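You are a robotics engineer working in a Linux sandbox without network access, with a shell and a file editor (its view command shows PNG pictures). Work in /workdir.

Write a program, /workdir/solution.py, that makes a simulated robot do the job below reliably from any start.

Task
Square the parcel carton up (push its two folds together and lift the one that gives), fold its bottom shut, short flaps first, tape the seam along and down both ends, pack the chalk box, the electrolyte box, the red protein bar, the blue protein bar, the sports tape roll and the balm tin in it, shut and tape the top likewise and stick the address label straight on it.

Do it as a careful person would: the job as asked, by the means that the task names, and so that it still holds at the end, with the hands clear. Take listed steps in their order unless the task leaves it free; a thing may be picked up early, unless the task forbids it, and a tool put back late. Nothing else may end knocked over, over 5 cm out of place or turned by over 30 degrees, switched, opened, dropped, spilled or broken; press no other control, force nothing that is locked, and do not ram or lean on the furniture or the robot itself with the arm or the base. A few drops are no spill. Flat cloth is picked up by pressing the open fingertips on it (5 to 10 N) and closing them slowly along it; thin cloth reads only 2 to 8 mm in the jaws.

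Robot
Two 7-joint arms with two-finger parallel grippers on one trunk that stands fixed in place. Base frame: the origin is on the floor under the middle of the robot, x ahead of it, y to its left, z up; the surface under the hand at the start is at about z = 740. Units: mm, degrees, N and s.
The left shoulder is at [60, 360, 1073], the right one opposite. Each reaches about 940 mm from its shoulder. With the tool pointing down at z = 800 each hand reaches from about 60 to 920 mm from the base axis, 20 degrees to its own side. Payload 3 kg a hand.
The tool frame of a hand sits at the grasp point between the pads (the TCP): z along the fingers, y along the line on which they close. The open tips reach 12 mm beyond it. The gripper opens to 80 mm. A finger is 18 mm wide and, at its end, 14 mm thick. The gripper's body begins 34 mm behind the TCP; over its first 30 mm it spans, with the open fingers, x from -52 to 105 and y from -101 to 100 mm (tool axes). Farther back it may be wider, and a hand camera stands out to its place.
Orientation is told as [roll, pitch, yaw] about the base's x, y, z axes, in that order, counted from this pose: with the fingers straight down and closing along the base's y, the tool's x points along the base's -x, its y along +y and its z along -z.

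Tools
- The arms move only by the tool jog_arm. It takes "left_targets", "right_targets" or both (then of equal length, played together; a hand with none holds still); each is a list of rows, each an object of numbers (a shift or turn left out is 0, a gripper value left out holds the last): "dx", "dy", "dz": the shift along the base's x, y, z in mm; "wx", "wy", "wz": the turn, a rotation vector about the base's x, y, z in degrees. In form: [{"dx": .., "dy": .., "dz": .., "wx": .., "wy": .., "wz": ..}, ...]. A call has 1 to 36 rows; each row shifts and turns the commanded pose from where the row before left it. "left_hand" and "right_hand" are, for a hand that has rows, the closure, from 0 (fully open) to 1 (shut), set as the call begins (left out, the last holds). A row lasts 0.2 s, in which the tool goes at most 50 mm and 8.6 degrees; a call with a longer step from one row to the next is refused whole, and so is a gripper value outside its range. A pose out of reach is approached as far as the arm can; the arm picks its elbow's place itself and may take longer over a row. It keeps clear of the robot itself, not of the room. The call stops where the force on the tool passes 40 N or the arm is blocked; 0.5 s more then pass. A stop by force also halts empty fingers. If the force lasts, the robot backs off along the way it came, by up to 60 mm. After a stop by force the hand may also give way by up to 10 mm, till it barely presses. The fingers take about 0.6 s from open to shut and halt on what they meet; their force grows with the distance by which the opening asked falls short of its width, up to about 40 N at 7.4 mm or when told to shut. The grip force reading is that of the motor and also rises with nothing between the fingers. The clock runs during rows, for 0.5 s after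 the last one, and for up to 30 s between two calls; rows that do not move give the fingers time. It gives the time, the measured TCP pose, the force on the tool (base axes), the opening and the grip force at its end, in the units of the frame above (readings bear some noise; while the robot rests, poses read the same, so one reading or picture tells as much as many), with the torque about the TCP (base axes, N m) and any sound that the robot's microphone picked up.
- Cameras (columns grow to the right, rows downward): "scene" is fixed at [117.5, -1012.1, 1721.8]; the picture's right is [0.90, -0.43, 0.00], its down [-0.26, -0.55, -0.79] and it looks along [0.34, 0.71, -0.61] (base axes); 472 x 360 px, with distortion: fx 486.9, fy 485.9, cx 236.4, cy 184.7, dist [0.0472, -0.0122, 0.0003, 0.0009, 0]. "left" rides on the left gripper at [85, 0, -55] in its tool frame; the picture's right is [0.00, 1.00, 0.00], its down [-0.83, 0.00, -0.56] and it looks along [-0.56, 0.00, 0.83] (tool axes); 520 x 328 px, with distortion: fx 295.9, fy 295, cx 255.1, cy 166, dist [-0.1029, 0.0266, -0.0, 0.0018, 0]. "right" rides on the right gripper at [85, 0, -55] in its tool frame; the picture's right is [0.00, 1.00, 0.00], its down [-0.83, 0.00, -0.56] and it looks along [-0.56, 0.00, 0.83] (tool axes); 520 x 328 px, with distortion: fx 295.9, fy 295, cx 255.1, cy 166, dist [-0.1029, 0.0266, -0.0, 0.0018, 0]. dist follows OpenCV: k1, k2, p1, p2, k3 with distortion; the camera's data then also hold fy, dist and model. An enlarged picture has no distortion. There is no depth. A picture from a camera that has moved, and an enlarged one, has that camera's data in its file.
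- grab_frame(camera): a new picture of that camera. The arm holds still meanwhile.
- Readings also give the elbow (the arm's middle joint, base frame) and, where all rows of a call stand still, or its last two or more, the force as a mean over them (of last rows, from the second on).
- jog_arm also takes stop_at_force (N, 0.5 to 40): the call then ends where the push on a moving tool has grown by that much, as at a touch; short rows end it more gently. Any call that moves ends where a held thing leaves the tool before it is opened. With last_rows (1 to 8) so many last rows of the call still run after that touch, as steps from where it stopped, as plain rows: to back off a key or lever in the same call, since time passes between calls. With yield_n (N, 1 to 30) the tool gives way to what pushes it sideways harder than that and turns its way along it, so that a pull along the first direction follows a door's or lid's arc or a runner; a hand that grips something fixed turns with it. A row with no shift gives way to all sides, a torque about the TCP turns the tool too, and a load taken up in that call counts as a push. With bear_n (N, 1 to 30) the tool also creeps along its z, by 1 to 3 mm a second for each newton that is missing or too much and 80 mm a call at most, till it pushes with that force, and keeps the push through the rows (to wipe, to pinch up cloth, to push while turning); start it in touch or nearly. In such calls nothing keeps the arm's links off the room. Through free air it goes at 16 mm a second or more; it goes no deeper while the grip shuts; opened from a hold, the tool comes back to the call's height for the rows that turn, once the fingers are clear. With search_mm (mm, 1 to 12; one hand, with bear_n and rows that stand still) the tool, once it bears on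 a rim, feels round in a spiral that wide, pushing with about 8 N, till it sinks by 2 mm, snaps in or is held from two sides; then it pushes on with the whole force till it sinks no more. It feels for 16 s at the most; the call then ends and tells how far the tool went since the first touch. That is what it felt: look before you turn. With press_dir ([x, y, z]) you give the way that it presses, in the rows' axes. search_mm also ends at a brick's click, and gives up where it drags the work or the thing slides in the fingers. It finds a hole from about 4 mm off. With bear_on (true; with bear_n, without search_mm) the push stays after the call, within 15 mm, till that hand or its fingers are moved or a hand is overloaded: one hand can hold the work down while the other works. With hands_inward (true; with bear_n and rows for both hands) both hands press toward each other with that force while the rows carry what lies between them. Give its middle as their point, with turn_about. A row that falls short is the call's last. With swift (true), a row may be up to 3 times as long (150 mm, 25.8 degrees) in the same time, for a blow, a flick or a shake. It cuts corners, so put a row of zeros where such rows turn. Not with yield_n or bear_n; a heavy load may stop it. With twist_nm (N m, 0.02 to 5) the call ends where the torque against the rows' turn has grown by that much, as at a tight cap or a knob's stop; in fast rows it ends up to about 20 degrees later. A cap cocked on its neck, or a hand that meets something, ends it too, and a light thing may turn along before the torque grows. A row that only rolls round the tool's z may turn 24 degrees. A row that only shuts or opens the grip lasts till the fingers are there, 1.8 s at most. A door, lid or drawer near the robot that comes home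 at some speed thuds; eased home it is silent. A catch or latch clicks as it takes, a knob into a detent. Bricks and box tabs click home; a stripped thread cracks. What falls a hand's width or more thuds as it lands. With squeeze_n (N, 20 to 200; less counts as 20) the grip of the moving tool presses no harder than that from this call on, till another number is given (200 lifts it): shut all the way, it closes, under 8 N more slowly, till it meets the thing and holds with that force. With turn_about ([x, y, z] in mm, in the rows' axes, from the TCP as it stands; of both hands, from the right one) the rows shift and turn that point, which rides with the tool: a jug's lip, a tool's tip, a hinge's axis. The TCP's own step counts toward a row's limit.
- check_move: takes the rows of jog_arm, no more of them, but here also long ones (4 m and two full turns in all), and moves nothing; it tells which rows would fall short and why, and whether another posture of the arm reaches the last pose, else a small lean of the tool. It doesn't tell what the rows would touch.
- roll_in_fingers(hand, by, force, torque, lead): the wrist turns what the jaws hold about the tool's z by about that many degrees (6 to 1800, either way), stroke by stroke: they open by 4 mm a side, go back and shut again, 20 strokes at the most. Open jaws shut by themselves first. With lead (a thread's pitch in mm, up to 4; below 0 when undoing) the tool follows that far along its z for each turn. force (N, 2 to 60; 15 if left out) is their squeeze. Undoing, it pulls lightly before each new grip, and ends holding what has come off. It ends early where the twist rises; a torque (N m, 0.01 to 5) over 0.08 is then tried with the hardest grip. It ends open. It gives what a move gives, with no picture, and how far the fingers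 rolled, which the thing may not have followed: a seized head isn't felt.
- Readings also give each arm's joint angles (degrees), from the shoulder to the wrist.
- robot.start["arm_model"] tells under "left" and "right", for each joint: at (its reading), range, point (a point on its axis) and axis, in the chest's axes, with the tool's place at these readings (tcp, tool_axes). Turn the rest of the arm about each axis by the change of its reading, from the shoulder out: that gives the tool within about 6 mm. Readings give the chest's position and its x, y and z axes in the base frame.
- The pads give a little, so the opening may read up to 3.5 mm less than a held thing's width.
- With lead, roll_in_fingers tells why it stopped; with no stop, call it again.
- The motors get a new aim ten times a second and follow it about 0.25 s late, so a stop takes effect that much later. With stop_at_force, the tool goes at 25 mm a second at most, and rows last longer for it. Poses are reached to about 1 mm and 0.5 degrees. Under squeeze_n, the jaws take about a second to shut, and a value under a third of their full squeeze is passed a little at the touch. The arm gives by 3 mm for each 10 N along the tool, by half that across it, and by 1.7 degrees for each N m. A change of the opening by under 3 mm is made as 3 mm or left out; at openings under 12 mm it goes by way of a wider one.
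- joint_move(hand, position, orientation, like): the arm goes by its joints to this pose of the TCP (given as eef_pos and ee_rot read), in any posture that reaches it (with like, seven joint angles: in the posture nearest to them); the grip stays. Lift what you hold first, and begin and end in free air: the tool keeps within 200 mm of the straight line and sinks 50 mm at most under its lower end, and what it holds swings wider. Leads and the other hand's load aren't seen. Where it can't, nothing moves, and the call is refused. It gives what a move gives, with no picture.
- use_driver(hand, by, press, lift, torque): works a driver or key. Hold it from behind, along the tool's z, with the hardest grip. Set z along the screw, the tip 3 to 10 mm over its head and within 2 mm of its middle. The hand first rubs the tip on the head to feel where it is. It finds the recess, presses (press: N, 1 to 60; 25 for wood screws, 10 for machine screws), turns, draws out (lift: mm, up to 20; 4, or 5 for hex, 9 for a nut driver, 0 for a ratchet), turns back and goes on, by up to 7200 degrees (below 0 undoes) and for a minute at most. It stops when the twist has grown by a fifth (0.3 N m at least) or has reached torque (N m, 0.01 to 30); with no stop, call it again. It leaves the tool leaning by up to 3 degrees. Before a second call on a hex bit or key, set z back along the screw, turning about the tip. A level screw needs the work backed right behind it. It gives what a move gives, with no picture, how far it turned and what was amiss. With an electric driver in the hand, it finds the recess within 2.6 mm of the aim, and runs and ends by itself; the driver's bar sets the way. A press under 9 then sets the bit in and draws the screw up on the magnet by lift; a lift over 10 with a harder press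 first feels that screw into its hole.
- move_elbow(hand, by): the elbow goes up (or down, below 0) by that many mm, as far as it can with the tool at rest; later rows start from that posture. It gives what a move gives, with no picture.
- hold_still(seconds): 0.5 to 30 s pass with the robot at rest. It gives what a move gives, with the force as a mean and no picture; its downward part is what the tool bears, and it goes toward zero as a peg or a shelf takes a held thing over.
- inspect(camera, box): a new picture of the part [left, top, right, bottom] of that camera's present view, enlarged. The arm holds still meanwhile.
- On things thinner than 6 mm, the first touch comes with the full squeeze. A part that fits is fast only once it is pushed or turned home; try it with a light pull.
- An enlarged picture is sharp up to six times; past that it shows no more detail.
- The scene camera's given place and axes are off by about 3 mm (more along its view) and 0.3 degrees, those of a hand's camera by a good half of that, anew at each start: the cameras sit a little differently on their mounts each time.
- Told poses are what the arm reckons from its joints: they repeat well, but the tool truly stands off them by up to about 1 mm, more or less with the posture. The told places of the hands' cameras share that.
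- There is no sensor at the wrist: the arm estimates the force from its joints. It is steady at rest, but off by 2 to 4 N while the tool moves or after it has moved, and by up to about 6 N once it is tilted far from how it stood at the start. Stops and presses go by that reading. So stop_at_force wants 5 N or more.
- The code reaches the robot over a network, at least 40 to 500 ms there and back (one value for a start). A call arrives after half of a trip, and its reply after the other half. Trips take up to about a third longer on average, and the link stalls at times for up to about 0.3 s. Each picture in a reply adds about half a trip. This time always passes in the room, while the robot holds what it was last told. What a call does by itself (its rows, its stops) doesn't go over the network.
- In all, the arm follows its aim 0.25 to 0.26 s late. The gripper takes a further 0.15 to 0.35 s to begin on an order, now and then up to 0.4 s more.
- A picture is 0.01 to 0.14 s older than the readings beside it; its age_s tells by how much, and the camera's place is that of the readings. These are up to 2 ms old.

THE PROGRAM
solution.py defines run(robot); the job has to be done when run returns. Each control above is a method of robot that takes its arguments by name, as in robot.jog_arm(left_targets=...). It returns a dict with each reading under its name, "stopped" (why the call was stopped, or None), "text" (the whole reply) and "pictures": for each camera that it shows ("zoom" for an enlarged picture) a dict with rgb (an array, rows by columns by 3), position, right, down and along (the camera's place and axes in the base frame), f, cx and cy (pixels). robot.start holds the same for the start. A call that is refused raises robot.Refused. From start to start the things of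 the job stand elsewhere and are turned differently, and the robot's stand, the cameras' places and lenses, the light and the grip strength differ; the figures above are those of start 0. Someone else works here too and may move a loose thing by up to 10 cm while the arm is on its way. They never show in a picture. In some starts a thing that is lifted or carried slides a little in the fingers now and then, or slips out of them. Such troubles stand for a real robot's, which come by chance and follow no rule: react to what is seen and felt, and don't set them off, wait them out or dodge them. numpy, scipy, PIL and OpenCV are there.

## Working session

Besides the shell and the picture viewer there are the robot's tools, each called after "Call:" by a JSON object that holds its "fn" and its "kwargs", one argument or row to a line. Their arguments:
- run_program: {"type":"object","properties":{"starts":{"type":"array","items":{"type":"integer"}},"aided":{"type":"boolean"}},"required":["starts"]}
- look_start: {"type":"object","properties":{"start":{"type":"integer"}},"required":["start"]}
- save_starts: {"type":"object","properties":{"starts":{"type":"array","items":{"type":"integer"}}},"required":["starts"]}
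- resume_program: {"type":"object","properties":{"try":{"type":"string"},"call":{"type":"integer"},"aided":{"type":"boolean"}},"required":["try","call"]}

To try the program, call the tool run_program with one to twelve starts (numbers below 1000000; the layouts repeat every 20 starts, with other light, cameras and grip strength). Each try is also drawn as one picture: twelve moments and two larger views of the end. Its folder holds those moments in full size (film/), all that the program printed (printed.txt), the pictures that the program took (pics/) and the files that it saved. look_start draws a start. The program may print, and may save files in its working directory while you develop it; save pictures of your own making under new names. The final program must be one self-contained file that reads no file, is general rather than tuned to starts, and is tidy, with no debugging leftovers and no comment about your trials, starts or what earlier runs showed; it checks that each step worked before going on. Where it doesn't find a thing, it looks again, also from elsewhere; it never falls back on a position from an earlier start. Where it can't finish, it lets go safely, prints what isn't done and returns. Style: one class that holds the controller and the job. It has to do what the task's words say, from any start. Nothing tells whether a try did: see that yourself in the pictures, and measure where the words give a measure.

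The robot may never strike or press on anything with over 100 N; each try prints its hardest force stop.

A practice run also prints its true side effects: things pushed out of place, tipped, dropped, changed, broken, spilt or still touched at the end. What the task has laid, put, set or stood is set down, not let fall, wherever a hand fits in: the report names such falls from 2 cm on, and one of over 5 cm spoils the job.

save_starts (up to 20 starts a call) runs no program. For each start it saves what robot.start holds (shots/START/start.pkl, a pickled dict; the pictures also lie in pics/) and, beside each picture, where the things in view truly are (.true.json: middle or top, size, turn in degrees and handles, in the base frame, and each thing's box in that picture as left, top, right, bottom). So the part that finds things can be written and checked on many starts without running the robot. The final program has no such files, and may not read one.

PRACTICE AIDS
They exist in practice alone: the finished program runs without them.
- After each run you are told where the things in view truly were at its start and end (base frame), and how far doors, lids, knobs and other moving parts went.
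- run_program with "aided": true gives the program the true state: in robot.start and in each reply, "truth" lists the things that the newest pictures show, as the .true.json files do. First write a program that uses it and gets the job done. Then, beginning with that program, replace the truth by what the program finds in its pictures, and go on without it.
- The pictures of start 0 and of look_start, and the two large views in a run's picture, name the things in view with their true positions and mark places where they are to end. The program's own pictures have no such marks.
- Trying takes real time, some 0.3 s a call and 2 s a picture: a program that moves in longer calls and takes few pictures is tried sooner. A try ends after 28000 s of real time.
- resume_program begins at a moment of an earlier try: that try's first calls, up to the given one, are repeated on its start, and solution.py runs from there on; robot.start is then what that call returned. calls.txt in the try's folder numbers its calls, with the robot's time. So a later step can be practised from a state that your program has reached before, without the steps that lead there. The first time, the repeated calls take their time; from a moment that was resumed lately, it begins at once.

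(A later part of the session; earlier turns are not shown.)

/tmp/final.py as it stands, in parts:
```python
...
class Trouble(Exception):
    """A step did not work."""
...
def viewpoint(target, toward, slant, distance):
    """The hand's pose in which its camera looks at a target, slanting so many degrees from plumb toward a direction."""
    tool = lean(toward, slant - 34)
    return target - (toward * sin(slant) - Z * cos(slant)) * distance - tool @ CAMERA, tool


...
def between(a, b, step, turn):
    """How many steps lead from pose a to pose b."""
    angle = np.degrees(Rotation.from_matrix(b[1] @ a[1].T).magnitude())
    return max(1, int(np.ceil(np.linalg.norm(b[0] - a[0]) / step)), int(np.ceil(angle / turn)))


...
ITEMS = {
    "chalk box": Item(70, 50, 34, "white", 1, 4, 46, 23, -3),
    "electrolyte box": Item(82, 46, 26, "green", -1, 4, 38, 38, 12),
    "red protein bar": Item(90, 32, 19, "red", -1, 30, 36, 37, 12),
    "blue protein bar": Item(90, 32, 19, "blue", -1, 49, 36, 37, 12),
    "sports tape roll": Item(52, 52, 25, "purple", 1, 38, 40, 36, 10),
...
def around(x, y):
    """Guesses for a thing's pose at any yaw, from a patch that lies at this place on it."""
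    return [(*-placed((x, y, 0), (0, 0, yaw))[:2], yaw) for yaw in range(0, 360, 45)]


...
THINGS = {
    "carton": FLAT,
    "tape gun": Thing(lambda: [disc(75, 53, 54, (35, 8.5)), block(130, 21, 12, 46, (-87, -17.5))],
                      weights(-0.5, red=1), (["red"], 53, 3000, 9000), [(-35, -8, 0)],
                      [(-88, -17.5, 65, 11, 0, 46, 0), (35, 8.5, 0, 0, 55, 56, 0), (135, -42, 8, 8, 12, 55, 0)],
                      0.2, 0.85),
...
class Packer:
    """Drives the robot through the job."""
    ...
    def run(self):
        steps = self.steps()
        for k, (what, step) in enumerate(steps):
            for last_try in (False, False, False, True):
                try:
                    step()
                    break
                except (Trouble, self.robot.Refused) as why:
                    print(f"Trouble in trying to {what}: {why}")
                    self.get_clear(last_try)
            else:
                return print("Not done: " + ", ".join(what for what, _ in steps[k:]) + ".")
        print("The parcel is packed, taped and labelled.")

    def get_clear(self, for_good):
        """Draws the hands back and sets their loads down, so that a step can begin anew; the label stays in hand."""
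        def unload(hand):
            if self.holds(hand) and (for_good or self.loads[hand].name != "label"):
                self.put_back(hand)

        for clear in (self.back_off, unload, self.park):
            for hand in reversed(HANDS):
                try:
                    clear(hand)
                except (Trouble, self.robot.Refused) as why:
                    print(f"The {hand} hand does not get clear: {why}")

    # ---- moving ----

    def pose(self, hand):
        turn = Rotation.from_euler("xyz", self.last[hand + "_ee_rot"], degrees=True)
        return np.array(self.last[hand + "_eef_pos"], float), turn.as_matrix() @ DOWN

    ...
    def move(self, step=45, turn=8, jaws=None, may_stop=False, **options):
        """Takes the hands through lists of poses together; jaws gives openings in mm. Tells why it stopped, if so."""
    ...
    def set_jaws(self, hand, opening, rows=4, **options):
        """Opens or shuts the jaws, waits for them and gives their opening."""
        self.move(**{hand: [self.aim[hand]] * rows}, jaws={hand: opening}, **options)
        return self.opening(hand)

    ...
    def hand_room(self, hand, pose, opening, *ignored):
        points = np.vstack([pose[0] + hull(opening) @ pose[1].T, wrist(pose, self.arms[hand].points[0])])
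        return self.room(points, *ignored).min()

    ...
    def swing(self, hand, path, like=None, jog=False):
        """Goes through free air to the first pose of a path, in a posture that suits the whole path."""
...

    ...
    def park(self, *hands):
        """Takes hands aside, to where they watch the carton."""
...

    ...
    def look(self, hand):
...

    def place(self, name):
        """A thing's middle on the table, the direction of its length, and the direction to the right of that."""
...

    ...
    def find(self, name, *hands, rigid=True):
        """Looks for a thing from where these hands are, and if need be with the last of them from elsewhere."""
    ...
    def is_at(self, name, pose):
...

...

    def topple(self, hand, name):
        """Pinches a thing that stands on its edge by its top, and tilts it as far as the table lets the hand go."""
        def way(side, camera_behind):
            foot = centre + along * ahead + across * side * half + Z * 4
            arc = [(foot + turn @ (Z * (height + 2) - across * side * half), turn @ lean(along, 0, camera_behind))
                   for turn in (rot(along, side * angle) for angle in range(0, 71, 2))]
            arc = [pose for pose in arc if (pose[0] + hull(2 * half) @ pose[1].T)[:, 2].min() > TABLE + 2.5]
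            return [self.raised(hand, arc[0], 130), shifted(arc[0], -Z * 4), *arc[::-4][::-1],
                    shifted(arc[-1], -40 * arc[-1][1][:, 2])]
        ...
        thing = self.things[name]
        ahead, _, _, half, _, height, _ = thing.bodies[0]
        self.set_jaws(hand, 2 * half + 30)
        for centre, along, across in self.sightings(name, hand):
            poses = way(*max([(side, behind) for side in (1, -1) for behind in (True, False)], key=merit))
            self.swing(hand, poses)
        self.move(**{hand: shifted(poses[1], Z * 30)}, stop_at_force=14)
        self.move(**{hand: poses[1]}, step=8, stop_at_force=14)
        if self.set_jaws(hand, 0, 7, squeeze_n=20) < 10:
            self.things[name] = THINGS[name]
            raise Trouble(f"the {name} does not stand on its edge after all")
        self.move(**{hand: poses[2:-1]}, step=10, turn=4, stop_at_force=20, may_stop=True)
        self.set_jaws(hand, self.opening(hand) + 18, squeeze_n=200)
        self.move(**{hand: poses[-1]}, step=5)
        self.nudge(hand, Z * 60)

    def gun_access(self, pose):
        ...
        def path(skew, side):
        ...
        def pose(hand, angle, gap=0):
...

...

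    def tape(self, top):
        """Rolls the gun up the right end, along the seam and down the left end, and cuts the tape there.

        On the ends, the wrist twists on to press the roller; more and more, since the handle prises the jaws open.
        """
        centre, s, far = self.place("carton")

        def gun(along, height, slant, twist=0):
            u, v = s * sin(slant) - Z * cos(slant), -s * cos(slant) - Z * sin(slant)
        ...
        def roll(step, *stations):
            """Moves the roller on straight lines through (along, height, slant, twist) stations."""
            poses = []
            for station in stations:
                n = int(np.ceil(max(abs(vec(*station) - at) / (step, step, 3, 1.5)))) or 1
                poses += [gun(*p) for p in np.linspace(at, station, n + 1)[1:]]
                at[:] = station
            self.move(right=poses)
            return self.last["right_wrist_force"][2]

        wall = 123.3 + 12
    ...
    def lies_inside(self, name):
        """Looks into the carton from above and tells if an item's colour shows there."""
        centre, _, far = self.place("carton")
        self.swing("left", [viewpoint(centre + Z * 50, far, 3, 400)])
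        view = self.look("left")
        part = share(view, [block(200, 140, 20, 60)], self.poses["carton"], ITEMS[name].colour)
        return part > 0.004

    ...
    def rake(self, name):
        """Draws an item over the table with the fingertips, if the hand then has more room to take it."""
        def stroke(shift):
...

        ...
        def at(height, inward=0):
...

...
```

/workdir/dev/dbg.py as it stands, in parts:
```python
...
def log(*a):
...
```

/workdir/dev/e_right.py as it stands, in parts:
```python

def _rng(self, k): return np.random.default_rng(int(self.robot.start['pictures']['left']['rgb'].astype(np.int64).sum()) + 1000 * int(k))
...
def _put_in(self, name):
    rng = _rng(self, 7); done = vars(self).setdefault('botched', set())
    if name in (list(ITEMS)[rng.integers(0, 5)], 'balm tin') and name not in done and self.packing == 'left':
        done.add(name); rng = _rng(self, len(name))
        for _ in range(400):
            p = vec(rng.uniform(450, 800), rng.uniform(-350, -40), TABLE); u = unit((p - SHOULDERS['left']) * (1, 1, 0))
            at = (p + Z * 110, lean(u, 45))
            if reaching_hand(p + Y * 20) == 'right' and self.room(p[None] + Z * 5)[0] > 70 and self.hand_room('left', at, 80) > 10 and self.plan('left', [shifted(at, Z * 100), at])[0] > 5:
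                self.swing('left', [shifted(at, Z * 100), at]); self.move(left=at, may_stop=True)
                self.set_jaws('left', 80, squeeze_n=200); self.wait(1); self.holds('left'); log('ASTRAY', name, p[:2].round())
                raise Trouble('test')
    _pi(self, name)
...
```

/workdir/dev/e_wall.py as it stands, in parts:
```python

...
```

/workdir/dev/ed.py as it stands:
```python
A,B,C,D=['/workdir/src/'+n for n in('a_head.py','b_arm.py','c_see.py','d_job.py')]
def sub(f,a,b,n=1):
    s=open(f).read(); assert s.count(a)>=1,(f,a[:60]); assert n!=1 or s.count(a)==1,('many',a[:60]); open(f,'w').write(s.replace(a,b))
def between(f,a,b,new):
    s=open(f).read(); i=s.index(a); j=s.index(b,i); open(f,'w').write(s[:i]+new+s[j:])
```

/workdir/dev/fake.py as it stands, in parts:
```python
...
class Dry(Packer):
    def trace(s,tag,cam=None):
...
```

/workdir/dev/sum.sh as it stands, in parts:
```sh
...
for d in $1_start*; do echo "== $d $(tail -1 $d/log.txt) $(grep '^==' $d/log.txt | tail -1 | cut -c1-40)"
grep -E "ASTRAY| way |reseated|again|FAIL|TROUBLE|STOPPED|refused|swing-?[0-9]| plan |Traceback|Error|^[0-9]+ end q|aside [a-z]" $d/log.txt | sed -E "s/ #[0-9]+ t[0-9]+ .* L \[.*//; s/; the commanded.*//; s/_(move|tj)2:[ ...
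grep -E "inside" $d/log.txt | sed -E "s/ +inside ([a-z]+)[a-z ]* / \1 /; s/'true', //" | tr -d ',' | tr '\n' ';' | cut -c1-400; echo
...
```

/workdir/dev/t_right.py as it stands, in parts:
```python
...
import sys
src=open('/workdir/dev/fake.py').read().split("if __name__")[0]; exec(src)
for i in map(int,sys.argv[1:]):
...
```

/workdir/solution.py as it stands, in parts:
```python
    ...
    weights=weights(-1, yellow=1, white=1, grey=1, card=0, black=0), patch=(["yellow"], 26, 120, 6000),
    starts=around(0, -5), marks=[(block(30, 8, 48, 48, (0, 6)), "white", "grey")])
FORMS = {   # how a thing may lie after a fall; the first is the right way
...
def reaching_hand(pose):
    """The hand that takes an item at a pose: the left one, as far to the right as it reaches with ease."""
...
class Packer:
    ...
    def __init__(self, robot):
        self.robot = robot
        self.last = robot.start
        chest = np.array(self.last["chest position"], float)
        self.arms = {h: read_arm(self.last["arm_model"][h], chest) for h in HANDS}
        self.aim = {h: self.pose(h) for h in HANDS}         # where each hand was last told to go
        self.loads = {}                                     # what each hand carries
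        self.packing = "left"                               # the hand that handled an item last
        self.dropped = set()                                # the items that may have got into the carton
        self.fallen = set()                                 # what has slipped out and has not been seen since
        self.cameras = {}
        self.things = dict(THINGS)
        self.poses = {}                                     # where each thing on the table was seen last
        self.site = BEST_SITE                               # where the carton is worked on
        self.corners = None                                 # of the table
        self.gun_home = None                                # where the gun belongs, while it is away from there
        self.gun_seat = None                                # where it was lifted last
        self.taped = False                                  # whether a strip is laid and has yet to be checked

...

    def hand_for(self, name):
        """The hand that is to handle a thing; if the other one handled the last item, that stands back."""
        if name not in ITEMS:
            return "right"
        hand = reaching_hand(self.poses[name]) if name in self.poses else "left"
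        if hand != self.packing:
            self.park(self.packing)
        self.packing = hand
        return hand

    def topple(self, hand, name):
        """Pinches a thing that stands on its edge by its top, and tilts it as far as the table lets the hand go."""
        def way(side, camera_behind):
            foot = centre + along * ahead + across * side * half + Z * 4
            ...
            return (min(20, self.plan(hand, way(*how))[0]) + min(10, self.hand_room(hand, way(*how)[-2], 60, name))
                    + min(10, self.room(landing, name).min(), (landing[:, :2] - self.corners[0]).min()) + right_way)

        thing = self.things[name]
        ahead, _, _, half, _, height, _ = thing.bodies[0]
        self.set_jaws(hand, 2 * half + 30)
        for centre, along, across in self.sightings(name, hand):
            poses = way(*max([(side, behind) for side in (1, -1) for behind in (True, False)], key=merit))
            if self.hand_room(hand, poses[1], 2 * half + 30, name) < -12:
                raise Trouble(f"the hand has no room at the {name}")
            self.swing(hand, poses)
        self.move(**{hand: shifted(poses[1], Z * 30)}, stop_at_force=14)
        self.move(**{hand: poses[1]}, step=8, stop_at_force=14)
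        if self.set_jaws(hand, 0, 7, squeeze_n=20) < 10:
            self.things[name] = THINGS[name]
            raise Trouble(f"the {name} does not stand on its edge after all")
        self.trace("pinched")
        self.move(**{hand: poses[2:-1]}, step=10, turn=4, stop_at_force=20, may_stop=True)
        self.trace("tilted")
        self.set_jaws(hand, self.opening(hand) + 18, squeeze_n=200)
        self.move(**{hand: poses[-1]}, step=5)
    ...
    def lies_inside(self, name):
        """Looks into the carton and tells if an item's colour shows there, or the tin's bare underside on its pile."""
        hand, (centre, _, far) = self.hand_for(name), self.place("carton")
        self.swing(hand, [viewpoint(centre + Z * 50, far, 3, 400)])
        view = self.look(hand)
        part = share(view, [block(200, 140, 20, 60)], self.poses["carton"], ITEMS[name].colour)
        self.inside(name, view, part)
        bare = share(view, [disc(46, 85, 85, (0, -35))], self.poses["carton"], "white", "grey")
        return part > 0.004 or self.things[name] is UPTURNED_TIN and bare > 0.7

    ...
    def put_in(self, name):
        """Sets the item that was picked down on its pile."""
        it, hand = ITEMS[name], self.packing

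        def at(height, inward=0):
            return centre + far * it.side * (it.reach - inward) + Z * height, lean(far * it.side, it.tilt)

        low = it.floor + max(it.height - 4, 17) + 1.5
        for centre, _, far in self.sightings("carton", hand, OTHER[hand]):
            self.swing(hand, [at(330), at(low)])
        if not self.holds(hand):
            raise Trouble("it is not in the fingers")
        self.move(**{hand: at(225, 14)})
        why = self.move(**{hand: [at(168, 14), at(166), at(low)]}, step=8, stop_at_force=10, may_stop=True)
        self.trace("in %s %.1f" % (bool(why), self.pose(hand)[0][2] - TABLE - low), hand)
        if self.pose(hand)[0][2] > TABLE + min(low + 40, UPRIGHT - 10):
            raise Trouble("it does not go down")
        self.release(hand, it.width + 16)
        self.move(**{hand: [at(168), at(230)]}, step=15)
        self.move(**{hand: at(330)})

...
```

Call:
{"fn": "resume_program", "kwargs": {
  "try": "104_start232",
  "call": 195
}}

```text
start 232: the program ran to its end; ended at 380 s after 2 calls; force stops 0; side effects: starter back bottom is still touched; starter front bottom is still touched; parcel gun is still touched; picture: runs/105_start232/film.png
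truly, at the start (base frame, mm): parcel carton middle [588.0, 37.0, 742.0], turned -81.0 degrees; chalk box middle [737.0, 275.0, 757.0], turned -23.0 degrees; parcel carton inside top [544.0, 30.0, 828.0], turned -81.0 degrees; electrolyte box middle [505.0, 341.0, 753.0], turned -173.0 degrees; red protein bar middle [508.0, 217.0, 749.0], turned 21.0 degrees; blue protein bar middle [616.0, 245.0, 749.0], turned -115.0 degrees; sports tape roll middle [565.0, 428.0, 752.0], turned -73.0 degrees; balm tin middle [877.0, 270.0, 751.0], turned 40.0 degrees; address label middle [777.0, -461.0, 815.0], turned -122.0 degrees; red tape gun middle [682.0, -299.0, 769.0], turned 4.0 degrees; parcel carton back wall middle [616.0, -131.0, 752.0], turned to 178.0 degrees (shut 90.0, open 0.0); parcel carton right wall middle [622.0, -165.0, 745.0], turned to 2.0 degrees (shut 90.0, open 0.0); parcel carton back top flap middle [708.0, -115.0, 752.0], turned to 0.0 degrees (shut 90.0, open 0.0); parcel carton right bottom flap middle [533.0, -180.0, 745.0], turned to -0.0 degrees (shut 90.0, open 0.0); parcel carton back bottom flap middle [523.0, -146.0, 752.0], turned to 0.0 degrees (shut 90.0, open 0.0); parcel carton left bottom flap middle [493.0, 57.0, 749.0], turned to 0.0 degrees (shut 90.0, open 0.0)
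truly, at the end (base frame, mm): parcel carton middle [504.0, -67.0, 876.0], turned -62.0 degrees; chalk box middle [737.0, 275.0, 757.0], turned -23.0 degrees; electrolyte box middle [505.0, 341.0, 753.0], turned -173.0 degrees; red protein bar middle [506.0, 242.0, 749.0], turned 12.0 degrees; blue protein bar middle [640.0, 278.0, 749.0], turned -121.0 degrees; sports tape roll middle [565.0, 428.0, 752.0], turned -73.0 degrees; balm tin middle [877.0, 270.0, 751.0], turned 40.0 degrees; address label middle [777.0, -461.0, 815.0], turned -122.0 degrees; parcel carton left bottom flap middle [545.0, 43.0, 923.0], turned to 90.0 degrees (shut 90.0, open 0.0); red tape gun middle [679.0, -213.0, 1062.0], turned 117.0 degrees; parcel carton left wall middle [525.0, 82.0, 876.0], turned to 90.0 degrees (shut 90.0, open 0.0); parcel carton front bottom flap middle [543.0, -47.0, 927.0], turned to 90.3 degrees (shut 90.0, open 0.0); parcel carton back bottom flap middle [620.0, -6.0, 927.0], turned to 90.3 degrees (shut 90.0, open 0.0); parcel carton back wall middle [658.0, 14.0, 876.0], turned to 90.0 degrees (shut 90.0, open 0.0); parcel carton left top flap middle [525.0, 82.0, 787.0], turned to -0.0 degrees (shut 90.0, open 0.0); parcel carton back top flap middle [657.0, 13.0, 783.0], turned to 1.5 degrees (shut 90.0, open 0.0)
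truly, parts that move: parcel carton back wall turns from 90 (shut) to 0 (open) degrees: 178 at the start, 47.4 to 178 on the way, 90 at the end; parcel carton right wall turns from 90 (shut) to 0 (open) degrees: 2 at the start, 2 to 132.6 on the way, 89.9 at the end; parcel carton back top flap turns from 90 (shut) to 0 (open) degrees: 0 at the start, 0 to 1.5 on the way, 1.5 at the end; parcel carton right bottom flap turns from 90 (shut) to 0 (open) degrees: -0 at the start, -0.1 to 120.4 on the way, 90 at the end; parcel carton back bottom flap turns from 90 (shut) to 0 (open) degrees: 0 at the start, -2.1 to 90.3 on the way, 90.3 at the end; parcel carton left bottom flap turns from 90 (shut) to 0 (open) degrees: 0 at the start, 0 to 120.3 on the way, 90 at the end; parcel carton left wall turns from 90 (shut) to 0 (open) degrees: 2 at the start, 2 to 132.6 on the way, 90 at the end; parcel carton front bottom flap turns from 90 (shut) to 0 (open) degrees: 0 at the start, -2.2 to 90.3 on the way, 90.3 at the end
12 None L [ 4. 14.] R [-1. -4.] roller 32.2 13.7 22.1 ['rip, rip']
15 None L [ 3. 14.] R [ 0. -4.] roller 23.1 14.4 22.1 []
```

```bash
cd /workdir; python3 dev/mk.py resume=104_start232:5 set='POSE=(582,-30,117); SLID=vec(2.1,0,2.7); CUTS=[(0,3),(3,6),(6,8)]+[(k,k+1) for k in range(8,15)]' extra=dev/e_wall.py
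```

```text
resume try 104_start232 call 171
```

Call:
{"fn": "resume_program", "kwargs": {
  "try": "104_start232",
  "call": 195
}}

```text
start 232: the program ran to its end; ended at 386 s after 10 calls; force stops 0; side effects: starter back bottom is still touched; starter front bottom is still touched; parcel gun is still touched; picture: runs/106_start232/film.png
truly, at the start (base frame, mm): parcel carton middle [588.0, 37.0, 742.0], turned -81.0 degrees; chalk box middle [737.0, 275.0, 757.0], turned -23.0 degrees; parcel carton inside top [544.0, 30.0, 828.0], turned -81.0 degrees; electrolyte box middle [505.0, 341.0, 753.0], turned -173.0 degrees; red protein bar middle [508.0, 217.0, 749.0], turned 21.0 degrees; blue protein bar middle [616.0, 245.0, 749.0], turned -115.0 degrees; sports tape roll middle [565.0, 428.0, 752.0], turned -73.0 degrees; balm tin middle [877.0, 270.0, 751.0], turned 40.0 degrees; address label middle [777.0, -461.0, 815.0], turned -122.0 degrees; red tape gun middle [682.0, -299.0, 769.0], turned 4.0 degrees; parcel carton back wall middle [616.0, -131.0, 752.0], turned to 178.0 degrees (shut 90.0, open 0.0); parcel carton right wall middle [622.0, -165.0, 745.0], turned to 2.0 degrees (shut 90.0, open 0.0); parcel carton back top flap middle [708.0, -115.0, 752.0], turned to 0.0 degrees (shut 90.0, open 0.0); parcel carton right bottom flap middle [533.0, -180.0, 745.0], turned to -0.0 degrees (shut 90.0, open 0.0); parcel carton back bottom flap middle [523.0, -146.0, 752.0], turned to 0.0 degrees (shut 90.0, open 0.0); parcel carton left bottom flap middle [493.0, 57.0, 749.0], turned to 0.0 degrees (shut 90.0, open 0.0)
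truly, at the end (base frame, mm): parcel carton middle [505.0, -67.0, 876.0], turned -62.0 degrees; parcel carton inside top [582.0, -27.0, 921.0], turned -62.0 degrees; balm tin middle [877.0, 270.0, 751.0], turned 40.0 degrees; address label middle [777.0, -461.0, 815.0], turned -122.0 degrees; parcel carton left bottom flap middle [545.0, 43.0, 923.0], turned to 90.0 degrees (shut 90.0, open 0.0); red tape gun middle [679.0, -213.0, 1062.0], turned 118.0 degrees; parcel carton left wall middle [525.0, 81.0, 876.0], turned to 89.9 degrees (shut 90.0, open 0.0); parcel carton front bottom flap middle [543.0, -47.0, 927.0], turned to 90.3 degrees (shut 90.0, open 0.0); parcel carton back bottom flap middle [620.0, -7.0, 927.0], turned to 90.3 degrees (shut 90.0, open 0.0); parcel carton back wall middle [659.0, 13.0, 876.0], turned to 90.1 degrees (shut 90.0, open 0.0); parcel carton left top flap middle [525.0, 81.0, 787.0], turned to 0.0 degrees (shut 90.0, open 0.0); parcel carton right bottom flap middle [618.0, -97.0, 923.0], turned to 90.0 degrees (shut 90.0, open 0.0); parcel carton front top flap middle [505.0, -67.0, 783.0], turned to 0.4 degrees (shut 90.0, open 0.0); parcel carton right wall middle [638.0, -135.0, 876.0], turned to 89.9 degrees (shut 90.0, open 0.0); leaflet middle [982.0, -91.0, 873.0], turned -88.0 degrees; label feeder middle [799.0, -475.0, 777.0], turned -122.0 degrees
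truly, parts that move: parcel carton back wall turns from 90 (shut) to 0 (open) degrees: 178 at the start, 90.1 to 178 on the way, 90.1 at the end; parcel carton right wall turns from 90 (shut) to 0 (open) degrees: 2 at the start, 2 to 89.9 on the way, 89.9 at the end; parcel carton back top flap turns from 90 (shut) to 0 (open) degrees: 0 at the start, 0 to 0 on the way, 0 at the end; parcel carton right bottom flap turns from 90 (shut) to 0 (open) degrees: -0 at the start, -0 to 90 on the way, 90 at the end; parcel carton back bottom flap turns from 90 (shut) to 0 (open) degrees: 0 at the start, 0 to 90.3 on the way, 90.3 at the end; parcel carton left bottom flap turns from 90 (shut) to 0 (open) degrees: 0 at the start, 0 to 90 on the way, 90 at the end; parcel carton left wall turns from 90 (shut) to 0 (open) degrees: 89.9 at the start, 89.9 to 89.9 on the way, 89.9 at the end; parcel carton front bottom flap turns from 90 (shut) to 0 (open) degrees: 90.3 at the start, 90.3 to 90.3 on the way, 90.3 at the end
3 None L [ 4. 15.] R [-8. -6.] roller 12.2 -32.3 22.6 ['rip']
6 None L [ 5. 16.] R [-6. -6.] roller 14.7 -18.0 22.9 []
8 None L [ 6. 16.] R [-9. -5.] roller 16.0 -9.2 23.1 ['rip']
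9 None L [ 6. 16.] R [-7. -5.] roller 16.4 -5.7 23.1 []
10 None L [ 6. 16.] R [-7. -7.] roller 17.9 -0.7 23.4 []
11 None L [ 4. 15.] R [-9. -3.] roller 18.8 5.1 23.4 []
12 None L [ 3. 14.] R [-1. -3.] roller 32.0 13.3 22.1 ['rip']
13 None L [ 3. 14.] R [-1. -4.] roller 29.6 14.1 22.1 []
14 None L [ 3. 14.] R [-0. -3.] roller 26.5 14.9 22.1 []
15 None L [ 3. 15.] R [ 2. -4.] roller 22.9 15.2 22.1 []
```

```bash
cd /workdir; for s in 244 245; do sed -n '/== pack the chalk/,/== pack the elec/p' runs/104_start$s/log.txt | cut -c1-200 | head -16; done; grep -h "STOPPED" runs/09[0-9]_*/log.txt runs/10*/log.txt | grep -o "passed its limit at [0-9]* N" | sort | uniq -c | tr -s ' \n' ' ' | sed 's/passed its limit at//g'
```

```text
== pack the chalk box step 8 #293 t588
80   see chalk box q0.96 [517, 474, -30] err -1.6 -1.2 -0.1 
81   see balm tin q0.91 [513, 367, 0]  
82   see blue protein bar q0.71 [409, 431, 71]  
83   see electrolyte box q0.95 [625, 401, 81]  
84   see chalk box q0.83 [518, 475, -30] err -1.5 -0.1 -0.0 
85   see chalk box q0.76 [570, 405, -28] err 28.0 -19.3 1.0 
86   see chalk box q0.85 [540, 424, -29] err -1.6 -0.2 -0.4 
87   see chalk box q0.83 [541, 423, -29] err -0.7 -1.1 -0.1 
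88   see chalk box q0.80 [541, 424, -29] err -0.6 -0.3 0.1 
89 room left -4 #313 t617  L [0,-1,3] o76.3 m32 R [0,2,0] o49.0 m40
   STOPPED #315 jog_arm stopped in row 1 (left hand): the force on the tool passed its limit at 40 N (the readings are from after the stop); the commanded pose is now the mea
TROUBLE pack:1731 pick:1791 set_jaws:737 _move2:2053 Trouble('stopped in row 1 (left hand): the force on the tool passed its limit at 40 N (the readings are from after the stop); the commanded pose is
90 trouble #316 t622 [602, 13, 792] -63.0 90  L [-2,0,2] o51.8 m34 R [0,1,1] o49.0 m40
     left [523, 433, 774] [2, 24, -9, 140, 9, 19, -44]
     right [411, -321, 1232] [10, -41, -8, 134, 8, 81, -67]
== pack the chalk box step 8 #376 t809
97   see chalk box q0.92 [808, 211, 80] err 0.2 -1.0 -0.3 
98   see blue protein bar q0.87 [707, 262, 79]  
99   see chalk box q0.89 [809, 210, 80] err 1.1 -1.5 -0.1 
100   see chalk box q0.77 [809, 212, 80] err 1.4 -0.1 -0.0 
101 room left 31 #386 t829  L [1,0,0] o76.3 m33 R [2,0,0] o49.0 m48
   STOPPED #388 jog_arm stopped in row 1 (left hand): the force on the tool passed its limit at 40 N (the readings are from after the stop); the commanded pose is now the mea
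TROUBLE pack:1731 pick:1791 set_jaws:737 _move2:2053 Trouble('stopped in row 1 (left hand): the force on the tool passed its limit at 40 N (the readings are from after the stop); the commanded pose is
102 trouble #389 t835 [659, 8, 792] -63.0 90  L [0,0,-3] o49.9 m34 R [2,0,0] o49.0 m48
     left [806, 188, 770] [19, 64, -10, 62, 15, 55, 86]
     right [471, -331, 1232] [10, -30, -9, 126, 9, 78, -69]
103   see chalk box q0.92 [810, 212, 80] err -0.1 -1.5 0.2 
104   see blue protein bar q0.86 [707, 263, 80]  
105   see chalk box q0.90 [811, 211, 80] err 1.1 -1.7 -0.0 
106   see chalk box q0.76 [811, 212, 80] err 1.2 -1.1 -0.2 FAIL
107 room left 33 #406 t869  L [1,0,-1] o76.0 m33 R [0,0,0] o65.0 m48
 8  40 N 1  49 N 1  68 N 1  71 N 1  76 N 1  80 N 
```

```bash
cd /workdir; sed -n '/== tape the bottom/,/== keep/p' runs/104_start245/log.txt | grep -E "see SHUT|inhand|felt|brace|end|corner|down|cut|away" | sed -E 's/ #[0-9]+ t[0-9]+//; s/ m[0-9]+//g' | cut -c1-150; echo;  sed -n '/== tape the bottom/,/== keep/p' runs/104_start228/log.txt | grep -E "see SHUT|inhand|felt|brace|end|corner|down|cut|away" | sed -E 's/ #[0-9]+ t[0-9]+//; s/ m[0-9]+//g' | cut -c1-150; python3 dev/final.py; python3 dev/tails101.py 104 238 244 235 236 240 242 245 246 228 229 230 | sed -E 's/q=[0-9.]+ off=\[[^]]*\] //g'
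```

```text
45   see SHUT189 q0.99 [580, -39, 118] err 0.5 -2.2 0.6 
49 inhand 0.98 [ 3.3  0.  -3.8] true [ 1. -1. 27.] [-92. -17.  32.]  L [-1,0,14] o64.4 R [2,1,-4] o22.0
53 felt 7.5  L [-2,0,14] o64.4 R [3,-1,7] o22.0
55 brace  L [-3,5,25] o65.8 R [2,1,5] o22.0
56 end  L [-1,5,24] o65.8 R [3,0,5] o22.3 rip, rip, rip
57 corner  L [0,3,24] o65.8 R [0,4,-3] o23.5 rip
58 down give 1.00  L [2,1,24] o65.8 R [-1,7,-3] o28.4 rip
59 cut  L [1,2,24] o65.8 R [1,3,-1] o26.7 snap
60 away  L [1,3,24] o65.8 R [2,2,-4] o22.6
61   see SHUT189 q0.97 [581, -36, 118] err 0.2 1.2 -0.2 
66   see SHUT189 q0.98 [583, -39, 118] err 0.8 -2.2 -0.2 
70 inhand 0.98 [ 2.2  0.  -3.8] true [ 0. -1. 27.] [-93. -17.  30.]  L [0,0,14] o65.8 R [2,1,-3] o22.0
74 felt 9.0  L [0,-2,13] o65.8 R [2,0,6] o22.0
76 brace  L [-2,4,23] o66.1 R [3,1,6] o22.0
77 end  L [-1,3,23] o66.1 R [4,0,5] o22.3 rip, rip, rip
78 corner  L [0,4,23] o66.1 R [1,4,-3] o23.8 rip
79 down give 1.00  L [1,2,22] o66.1 R [-1,5,-3] o28.7 rip
80 cut  L [0,3,23] o66.1 R [0,4,-2] o27.0 snap
81 away  L [1,2,22] o66.1 R [2,1,-4] o22.3
82   see SHUT189 q0.97 [582, -34, 119] err -0.3 1.6 0.5 

45   see SHUT189 q0.99 [579, -47, 117] err -1.4 -1.5 -0.8 
49 inhand 0.97 [ 2.3  0.  -5.5] true [-1. -1. 24.] [-95. -18.  31.] [504, -86, 876] -62.0 90  L [-1,1,15] o64.6 R [0,2,-4] o22.1
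53 felt 7.5  L [-1,0,15] o64.6 R [1,2,5] o22.1 rip
55 brace  L [-1,4,27] o66.1 R [1,1,6] o22.2
56 end  L [0,4,26] o66.1 R [2,1,2] o22.4 rip, rip, rip
57 corner  L [0,4,27] o66.1 R [-1,4,-3] o23.7
58 down give 1.00  L [1,2,26] o66.1 R [-1,6,-3] o28.6 rip
59 cut  L [1,4,26] o66.1 R [-1,4,0] o26.6 snap
60 away  L [1,4,27] o66.1 R [0,1,-3] o22.1
61   see SHUT189 q0.97 [579, -44, 118] err -2.7 1.0 -0.3 
unused var put_in why
1898 lines
238 tails=[63, 62] | tails=[99, 99]
244 tails=[64, 64] | tails=[99, 99]
235 tails=[66, 65] | tails=[99, 99]
236 tails=[60, 63] | tails=[99, 99]
240 tails=[62, 64] | tails=[99, 99]
242 tails=[62, 62]
245 tails=[44, 62] | tails=[62, 62]
246 tails=[64, 64]
228 tails=[62, 63]
229 tails=[63, 63] | tails=[99, 99]
230 tails=[66, 63] | tails=[99, 99]
```

```bash
cd /workdir; for s in 242 228 246; do echo "#### $s"; awk '/ASTRAY/{n=NR} {a[NR]=$0} END{for(i=n;i<=NR;i++)print a[i]}' runs/104_start$s/log.txt | grep -v "^     left" | sed -E 's/ #[0-9]+ t[0-9]+//; s/ m[0-9]+//g; s/right hand out of reach, approached as far as the arm can//' | cut -c1-160 | head -$([ $s = 242 ] && echo 14 || echo 34); done
```

```text
#### 242
ASTRAY balm tin [ 472. -222.]
TROUBLE pack:1737 Trouble('test')
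127 trouble  L [-2,0,-3] o79.8 R [0,1,-1] o49.0
     right [471, -316, 1232] [11, -30, -8, 126, 9, 78, -68]
      plan right room 1 [ 616.   -4. 1099.]
TROUBLE pack:1729 lies_inside:1744 swing:817 _move2:2053 Trouble(': row 1 (row 1: the arm is stretched; short by 15.0 mm and 1.0 degrees)')
128 trouble  L [-2,1,-2] o79.8 R [1,-4,1] o65.0
     right [605, -11, 1094] [33, 55, -4, 28, 5, 128, 3]
      plan right room 1 [ 616.   -4. 1099.]
TROUBLE pack:1729 lies_inside:1744 swing:817 _move2:2053 Trouble(': row 1 (row 1: the arm is stretched; short by 14.0 mm and 0.0 degrees)')
129 trouble  L [-3,1,-2] o79.8 R [0,-4,-1] o80.0
     right [605, -11, 1093] [33, 53, -4, 31, 5, 126, 3]
      plan right room 1 [ 616.   -4. 1099.]
TROUBLE pack:1729 lies_inside:1744 swing:817 _move2:2053 Trouble(': row 1 (row 1: the arm is stretched; short by 14.0 mm and 0.0 degrees)')
#### 228
ASTRAY blue protein bar [ 452. -274.]
TROUBLE pack:1737 Trouble('test')
110 trouble [661, -5, 792] -63.0 90  L [-1,0,1] o80.0 R [0,1,0] o49.0
     right [470, -341, 1232] [9, -30, -9, 126, 9, 79, -71]
111   inside blue protein bar 0.0000 ('true', -164, -212, 16, 41, 90)
      forms 0.69 0.94 ([473.0, -287.0, 756.0], -20.0, 90)
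112   see blue protein bar q0.94 [471, -287, 159] err -2.2 -0.2 -0.8 
113   see blue protein bar q0.96 [470, -287, 160] err -2.9 0.5 -0.2 
TROUBLE pack:1731 pick:1784 recover:1034 Trouble('the blue protein bar does not stand on its edge after all')
114 trouble [661, -5, 792] -63.0 90  L [0,1,1] o80.0 R [1,0,-1] o0.0
     right [470, -287, 774] [19, 19, -6, 151, 12, 10, 21]
115   inside blue protein bar 0.0000 ('true', -154, -133, 16, 42, 90)
116   see blue protein bar q0.70 [538, -240, -13] err 0.2 0.7 6.3 
117 way [67.  2.  0.] -33 0  L [0,2,1] o80.0 R [0,0,-1] o14.1
      plan right room 6 [ 640. -150. 1000.]
118   see OPEN105 q0.96 [588, -44, 117, 1, 2, 2, 3] err 4.2 0.4 -0.2 
119 pinched [661, -6, 792] -63.0 90  L [1,0,1] o3.4 R [0,0,0] o3.4
120 square [724, -3, 792] -63.0 90  L [2,0,1] o40.3 R [2,1,-2] o40.3
121   see OPEN105 q0.98 [647, -40, 118, 1, 1, 3, 6] err 0.5 1.2 0.7 
122   see blue protein bar q0.68 [538, -241, -14] err 0.4 -0.2 5.2 
123   see blue protein bar q0.66 [545, -241, -23] err 7.1 -0.4 -3.7 
124   see blue protein bar q0.66 [546, -250, -19] err 8.4 -9.3 0.1 
125 room right 11  L [0,1,1] o40.3 R [0,0,-1] o58.4
TROUBLE pack:1731 Trouble('the blue protein bar stands on its edge')
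126 trouble [724, -3, 792] -63.0 90  L [0,1,1] o40.3 R [0,0,-1] o19.0
     right [548, -251, 757] [20, 30, -10, 139, -30, 2, 61]
      plan right room -24 [ 668.  -29. 1099.]
TROUBLE pack:1729 lies_inside:1744 swing:817 _move2:2053 Trouble(': row 1 (row 1: the arm is stretched; short by 14.0 mm and 1.0 degrees)')
127 trouble [724, -3, 792] -63.0 90  L [0,0,2] o56.3 R [2,0,-1] o40.0
     right [636, -47, 1085] [29, 55, -2, 29, 2, 125, 1]
end t869 cpu 34
#### 246
ASTRAY balm tin [ 452. -319.]
TROUBLE pack:1737 Trouble('test')
155 trouble [558, 14, 792] -59.0 90  L [0,-1,1] o79.8 R [-1,0,-1] o47.5
     right [366, -346, 1232] [9, -50, -10, 139, 6, 85, -68]
156   inside balm tin 0.0001 ('true', -308, -151, 26, -2, 97)
      forms 0.00 0.00 0.00 0.00 ([490.0, -389.0, 766.0], -155.0, 97)
157   see balm tin q0.00 None  FAIL
      forms 0.00 0.56 0.67 0.00 ([490.0, -389.0, 766.0], -155.0, 97)
158   see balm tin q0.67 [491, -397, 26] err 1.2 -7.8 0.7 
TROUBLE pack:1731 pick:1784 recover:1034 Trouble('the hand has no room at the balm tin')
159 trouble [558, 14, 792] -59.0 90  L [-1,0,0] o79.8 R [-2,0,-2] o51.4
     right [594, -329, 1139] [12, 6, -10, 98, 2, 92, 2]
160   inside balm tin 0.0001 ('true', -308, -151, 26, -2, 97)
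      forms 0.00 0.56 0.61 0.00 ([490.0, -389.0, 766.0], -155.0, 97)
161   see balm tin q0.61 [492, -395, 25] err 1.7 -6.0 0.1 FAIL
      forms 0.00 0.00 0.63 0.00 ([490.0, -389.0, 766.0], -155.0, 97)
162   see balm tin q0.63 [492, -398, 33] err 1.8 -9.3 7.9 FAIL
      forms 0.00 0.00 0.40 0.00 ([490.0, -389.0, 766.0], -155.0, 97)
163   see balm tin q0.40 [493, -400, 8] err 3.4 -10.8 -16.5 FAIL
      forms 0.00 0.00 0.00 0.00 ([490.0, -389.0, 766.0], -155.0, 97)
164   see balm tin q0.00 None  FAIL
      forms 0.00 0.00 0.00 0.00 ([490.0, -389.0, 766.0], -155.0, 97)
165   see balm tin q0.00 None  FAIL
      forms 0.00 0.00 0.00 0.00 ([490.0, -389.0, 766.0], -155.0, 97)
166   see balm tin q0.00 None  FAIL
      forms 0.00 0.00 0.00 0.32 ([490.0, -389.0, 766.0], -155.0, 97)
167   see balm tin q0.32 [947, -526, 0] err 457.4 -136.7 -25.0 FAIL
      forms 0.00 0.00 0.00 0.00 ([490.0, -389.0, 766.0], -155.0, 97)
168   see balm tin q0.00 None  FAIL
      forms 0.00 0.00 0.00 0.00 ([490.0, -389.0, 766.0], -155.0, 97)
169   see balm tin q0.00 None  FAIL
      forms 0.00 0.00 0.00 0.00 ([490.0, -389.0, 766.0], -155.0, 97)
170   see balm tin q0.00 None  FAIL
      forms 0.00 0.00 0.00 0.00 ([490.0, -389.0, 766.0], -155.0, 97)
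```

```bash
cd /workdir; cat > /tmp/e4.py <<'EOF'
import sys; sys.path.insert(0,'/workdir/dev')
from ed import *
between(D,'    def hand_for(self, name):','    def topple(','''    def hand_for(self, name):
        """The hand that is to handle a thing."""
        if name not in ITEMS:
            return "right"
        self.pack_with(reaching_hand(self.poses[name]) if name in self.poses else "left")
        return self.packing

    def pack_with(self, hand):
        if hand != self.packing:
            self.park(self.packing)
        self.packing = hand

''')
sub(D,'''        hand, (centre, _, far) = self.hand_for(name), self.place("carton")
        self.swing(hand, [viewpoint(centre + Z * 50, far, 3, 400)])
        view = self.look(hand)''','''        centre, _, far = self.place("carton")
        self.pack_with("left")
        self.swing("left", [viewpoint(centre + Z * 50, far, 3, 400)])
        view = self.look("left")''')
sub(D,'# the hand that handled an item last','# the hand that handles the items at present')
# topple
sub(D,'''            if self.hand_room(hand, poses[1], 2 * half + 30, name) < -12:
                raise Trouble(f"the hand has no room at the {name}")
''','''            if self.hand_room(hand, poses[1], 2 * half + 30, name) < -12:
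                if name in ITEMS and self.rake(name, -60):
                    return
                raise Trouble(f"the hand has no room at the {name}")
''')
sub(D,'''        if self.set_jaws(hand, 0, 7, squeeze_n=20) < 10:
            self.things[name] = THINGS[name]
            raise Trouble(f"the {name} does not stand on its edge after all")
''','''        if self.set_jaws(hand, 0, 7, squeeze_n=20) < 10:
            seat = self.poses[name]
            self.move(**{hand: poses[0]}, jaws={hand: 2 * half + 30})
            self.find(name, hand)
            if self.is_at(name, seat):      # so it does not stand on its edge after all
                self.things[name] = THINGS[name]
            raise Trouble(f"the {name} is not in the fingers")
''')
sub(C,'''starts=around(0, -5), marks=''','''starts=around(0, -5), least=0.55, marks=''')
# get clear
between(D,'    def get_clear(self, for_good):','    def unload(','''    def get_clear(self, for_good):
        """Draws the hands back and sets their loads down, so that a step can begin anew or the work can end.

        The left hand goes last, since it may hold the carton against the pull of the tape.
        """
        unload = partial(self.unload, for_good=for_good)
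        for clear, hand in [(self.back_off, "right"), (unload, "right"), (self.back_off, "left"), (unload, "left"),
                            (self.park, "right"), (self.park, "left")]:
            try:
                clear(hand)
            except (Trouble, self.robot.Refused) as why:
                print(f"The {hand} hand does not get clear: {why}")

''')
sub(D,'for last_try in (False, False, False, True):','for tries_left in reversed(range(6)):')
sub(D,'self.get_clear(last_try)','self.get_clear(not tries_left)')
# roll
sub(D,'''            self.move(right=poses)
            return self.last["right_wrist_force"][2]
''','''            if self.move(right=poses, may_stop=True):
                self.take_up(poses)
            return self.last["right_wrist_force"][2]
''')
sub(D,'''    def tape(self, top):''','''    def take_up(self, stroke):
        """Goes on with a stroke of the gun that a jolt has stopped; if the left hand has given way, it bears on anew."""
        if self.last["left_wrist_force"][2] < 7:
            hold, self.aim["left"] = self.aim["left"], self.pose("left")
            self.move(left=hold, step=3)
        nearest = np.argmin([np.linalg.norm(place - self.aim["right"][0]) for place, _ in stroke])
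        self.trace("jolt")
        self.move(right=stroke[nearest:], step=10, turn=3)

    def tape(self, top):''')
sub(D,'''        why = self.move(**{hand: [at(168, 14), at(166), at(low)]}, step=8, stop_at_force=10, may_stop=True)
        self.trace("in %s %.1f" % (bool(why), self''','''        self.move(**{hand: [at(168, 14), at(166), at(low)]}, step=8, stop_at_force=10, may_stop=True)
        self.trace("in %s %s %.1f" % (hand, bool(self.last["stopped"]), self''')
EOF
python3 /tmp/e4.py; python3 dev/final.py; awk 'length>120' solution.py; grep -hE "^[0-9]+ (in |room right)" runs/104_start{238,245,246}/log.txt | grep -A1 "room right" | sed -E 's/ #[0-9]+ t[0-9]+//; s/ m[0-9]+//g' | cut -c1-120;  grep -hE "inside|forms" runs/104_start{238,245,246}/log.txt | tr -s ' ' | cut -c1-100; grep -hE "^[0-9]+ end q" runs/104_*/log.txt | cut -c1-50
```

```text
long 1586 121 """Goes on with a stroke of the gun that a jolt has stopped; if the le
1920 lines
        """Goes on with a stroke of the gun that a jolt has stopped; if the left hand has given way, it bears on anew."""
133 room right 15  L [0,0,0] o80.0 R [0,-1,0] o72.0
135 in False -0.3 [612, -2, 792] -64.0 90  L [-1,0,-1] o80.0 R [0,1,-2] o44.8
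--
183 room right 5  L [-1,-1,0] o79.6 R [1,0,0] o78.0
185 in False 0.3 [612, -1, 792] -64.0 90  L [0,0,0] o79.6 R [1,0,-1] o50.8
--
151 room right 14  L [1,0,-2] o80.0 R [1,1,2] o80.0
153 in False 1.1 [663, 10, 792] -62.0 90  L [2,0,-2] o80.0 R [0,0,0] o51.3
--
138 room right 12  L [-2,0,1] o79.8 R [0,0,-2] o57.5
140 in False 0.7 [554, -5, 792] -62.0 90  L [0,0,1] o79.8 R [-1,-1,-3] o31.5
 forms 0.95 0.87 ([578.0, 427.0, 757.0], 102.0, 0)
118 inside chalk box 0.0668 ('true', 0, 45, 21, 0, 0)
128 inside electrolyte box 0.0000 ('true', -259, -160, 13, 4, 0)
 forms 0.96 0.60 ([510.0, -351.0, 753.0], 122.0, 0)
136 inside electrolyte box 0.0258 ('true', 0, -36, 17, 0, 0)
146 inside red protein bar 0.0502 ('true', 0, -38, 39, 0, 0)
 forms 0.90 0.59 ([461.0, 391.0, 749.0], 127.0, 0)
162 inside blue protein bar 0.0297 ('true', 0, -37, 58, 0, 0)
171 inside sports tape roll 0.0607 ('true', 0, 41, 50, 34, 0)
178 inside balm tin 0.0000 ('true', -282, -190, 11, -15, 180)
 forms 0.00 0.00 0.00 0.95 ([491.0, -375.0, 751.0], -169.0, 180)
186 inside balm tin 0.0000 ('true', 0, 40, 74, -24, 180)
110 inside chalk box 0.0550 ('true', 1, 46, 21, 0, 0)
119 inside electrolyte box 0.0187 ('true', 0, -39, 17, 0, 0)
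128 inside red protein bar 0.0431 ('true', 1, -37, 39, 0, 0)
138 inside blue protein bar 0.0261 ('true', 0, -39, 58, 0, 0)
146 inside sports tape roll 0.0000
 forms 0.81 0.65
154 inside sports tape roll 0.0604 ('true', -1, 38, 50, 5, 180)
TROUBLE pack:1729 lies_inside:1744 swing:817 _move2:2053 Trouble('right hand out of reach, approache
TROUBLE pack:1729 lies_inside:1744 swing:817 _move2:2053 Trouble('right hand out of reach, approache
TROUBLE pack:1729 lies_inside:1744 swing:817 _move2:2053 Trouble('right hand out of reach, approache
87 inside chalk box 0.0648 ('true', 0, 46, 21, 0, 0)
97 inside electrolyte box 0.0350 ('true', 0, -37, 17, 0, 0)
120 inside red protein bar 0.0539 ('true', 0, -38, 39, 0, 0)
128 inside blue protein bar 0.0000 ('true', -268, -126, 16, -15, 90)
 forms 0.69 0.94 ([491.0, -341.0, 756.0], -78.0, 90)
 forms 0.94 0.83 ([501.0, -340.0, 749.0], -76.0, 180)
141 inside blue protein bar 0.0684 ('true', 0, -37, 58, 0, 180)
149 inside sports tape roll 0.0605 ('true', 0, 40, 50, 23, 0)
156 inside balm tin 0.0001 ('true', -308, -151, 26, -2, 97)
 forms 0.00 0.00 0.00 0.00 ([490.0, -389.0, 766.0], -155.0, 97)
 forms 0.00 0.56 0.67 0.00 ([490.0, -389.0, 766.0], -155.0, 97)
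160 inside balm tin 0.0001 ('true', -308, -151, 26, -2, 97)
 forms 0.00 0.56 0.61 0.00 ([490.0, -389.0, 766.0], -155.0, 97)
 forms 0.00 0.00 0.63 0.00 ([490.0, -389.0, 766.0], -155.0, 97)
 forms 0.00 0.00 0.40 0.00 ([490.0, -389.0, 766.0], -155.0, 97)
 forms 0.00 0.00 0.00 0.00 ([490.0, -389.0, 766.0], -155.0, 97)
 forms 0.00 0.00 0.00 0.00 ([490.0, -389.0, 766.0], -155.0, 97)
 forms 0.00 0.00 0.00 0.00 ([490.0, -389.0, 766.0], -155.0, 97)
 forms 0.00 0.00 0.00 0.32 ([490.0, -389.0, 766.0], -155.0, 97)
 forms 0.00 0.00 0.00 0.00 ([490.0, -389.0, 766.0], -155.0, 97)
 forms 0.00 0.00 0.00 0.00 ([490.0, -389.0, 766.0], -155.0, 97)
 forms 0.00 0.00 0.00 0.00 ([490.0, -389.0, 766.0], -155.0, 97)
 forms 0.00 0.00 0.00 0.00 ([490.0, -389.0, 766.0], -155.0, 97)
 forms 0.00 0.00 0.00 0.00 ([490.0, -389.0, 766.0], -155.0, 97)
174 inside balm tin 0.0006 ('true', -308, -151, 26, -2, 97)
 forms 0.00 0.54 0.64 0.00 ([490.0, -389.0, 766.0], -155.0, 97)
 forms 0.00 0.56 0.63 0.00 ([490.0, -389.0, 766.0], -155.0, 97)
 forms 0.00 0.40 0.43 0.00 ([490.0, -389.0, 766.0], -155.0, 97)
 forms 0.00 0.00 0.00 0.00 ([490.0, -389.0, 766.0], -155.0, 97)
 forms 0.00 0.00 0.00 0.00 ([490.0, -389.0, 766.0], -155.0, 97)
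 forms 0.00 0.00 0.00 0.00 ([490.0, -389.0, 766.0], -155.0, 97)
 forms 0.00 0.00 0.00 0.00 ([490.0, -389.0, 766.0], -155.0, 97)
 forms 0.00 0.00 0.00 0.00 ([490.0, -389.0, 766.0], -155.0, 97)
 forms 0.00 0.00 0.00 0.00 ([490.0, -389.0, 766.0], -155.0, 97)
 forms 0.00 0.00 0.00 0.00 ([490.0, -389.0, 766.0], -155.0, 97)
 forms 0.00 0.00 0.00 0.00 ([490.0, -389.0, 766.0], -155.0, 97)
 forms 0.00 0.00 0.00 0.00 ([490.0, -389.0, 766.0], -155.0, 97)
198 end q0.98 s 1.4 far -42.9 turn 0.1 #723 t1544 
176 end q0.97 s -0.1 far -45.2 turn 0.2 #669 t1313
184 end q0.96 s 3.1 far -46.7 turn 0.3 #676 t1490 
197 end q0.98 s 4.2 far -45.7 turn 0.3 #755 t1479 
230 end q0.98 s 2.5 far -47.3 turn -0.6 #849 t1788
186 end q0.97 s 1.6 far -45.8 turn 0.2 #682 t1422 
193 end q0.97 s 0.9 far -44.9 turn 0.1 #685 t1347 
```

```bash
cd /workdir; cat > /tmp/e5.py <<'EOF'
import sys; sys.path.insert(0,'/workdir/dev')
from ed import *
sub(D,'''            if self.move(right=poses, may_stop=True):
                self.take_up(poses)
''','''            self.draw_gun(poses)
''')
between(D,'    def take_up(self, stroke):','    def tape(self','''    def draw_gun(self, stroke):
        """Takes the gun through poses; after a jolt, the left hand bears on anew and the stroke goes on."""
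        why = self.move(right=stroke, may_stop=True)
        if not why:
            return
        if "force" not in why:
            raise Trouble(why)
        if self.last["left_wrist_force"][2] < 7:
            hold, self.aim["left"] = self.aim["left"], self.pose("left")
            self.move(left=hold, step=3)
        nearest = np.argmin([np.linalg.norm(place - self.aim["right"][0]) for place, _ in stroke])
        self.trace("jolt", None)
        self.move(right=stroke[nearest:], step=10, turn=3)

''')
EOF
python3 /tmp/e5.py; cat dev/e_right.py > dev/e_jolt.py; cat >> dev/e_jolt.py <<'EOF'
_dg = Packer.draw_gun
def _draw_gun(self, stroke):
    long = len(stroke) >= 8 and np.linalg.norm(stroke[1][0] - stroke[0][0]) < 22
    self.strokes = getattr(self, 'strokes', 0) + long
    if long and self.strokes == _rng(self, 3).integers(1, 12):
        real = self.robot.jog_arm; k0 = int(_rng(self, 4).integers(1, len(stroke) - 4))
        def jog(**k):
            del self.robot.jog_arm
            dz = -(44 - self.last['left_wrist_force'][2]) / 2.6 / 3
            k['left_targets'] = [dict(dz=dz if j >= k0 and j < k0 + 4 else 0) for j in range(len(k['right_targets']))]
            log('ASTRAY jolt', self.strokes, k0, len(stroke)); r = real(**k); log('ASTRAY', r['left_wrist_force'], r['right_wrist_force'])
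            return r
        self.robot.jog_arm = jog
    _dg(self, stroke)
Packer.draw_gun = _draw_gun
EOF
sed -i 's/for _ in range(400):/for _ in range(1500):/; s/at = (p + Z \* 110, lean(u, 45))/at = (p + Z * rng.uniform(100, 200), lean(u, rng.uniform(25, 55)))/' dev/e_jolt.py; python3 dev/final.py; python3 dev/mk.py set='MAXT=9' extra=dev/e_jolt.py
```

```text
1924 lines
```

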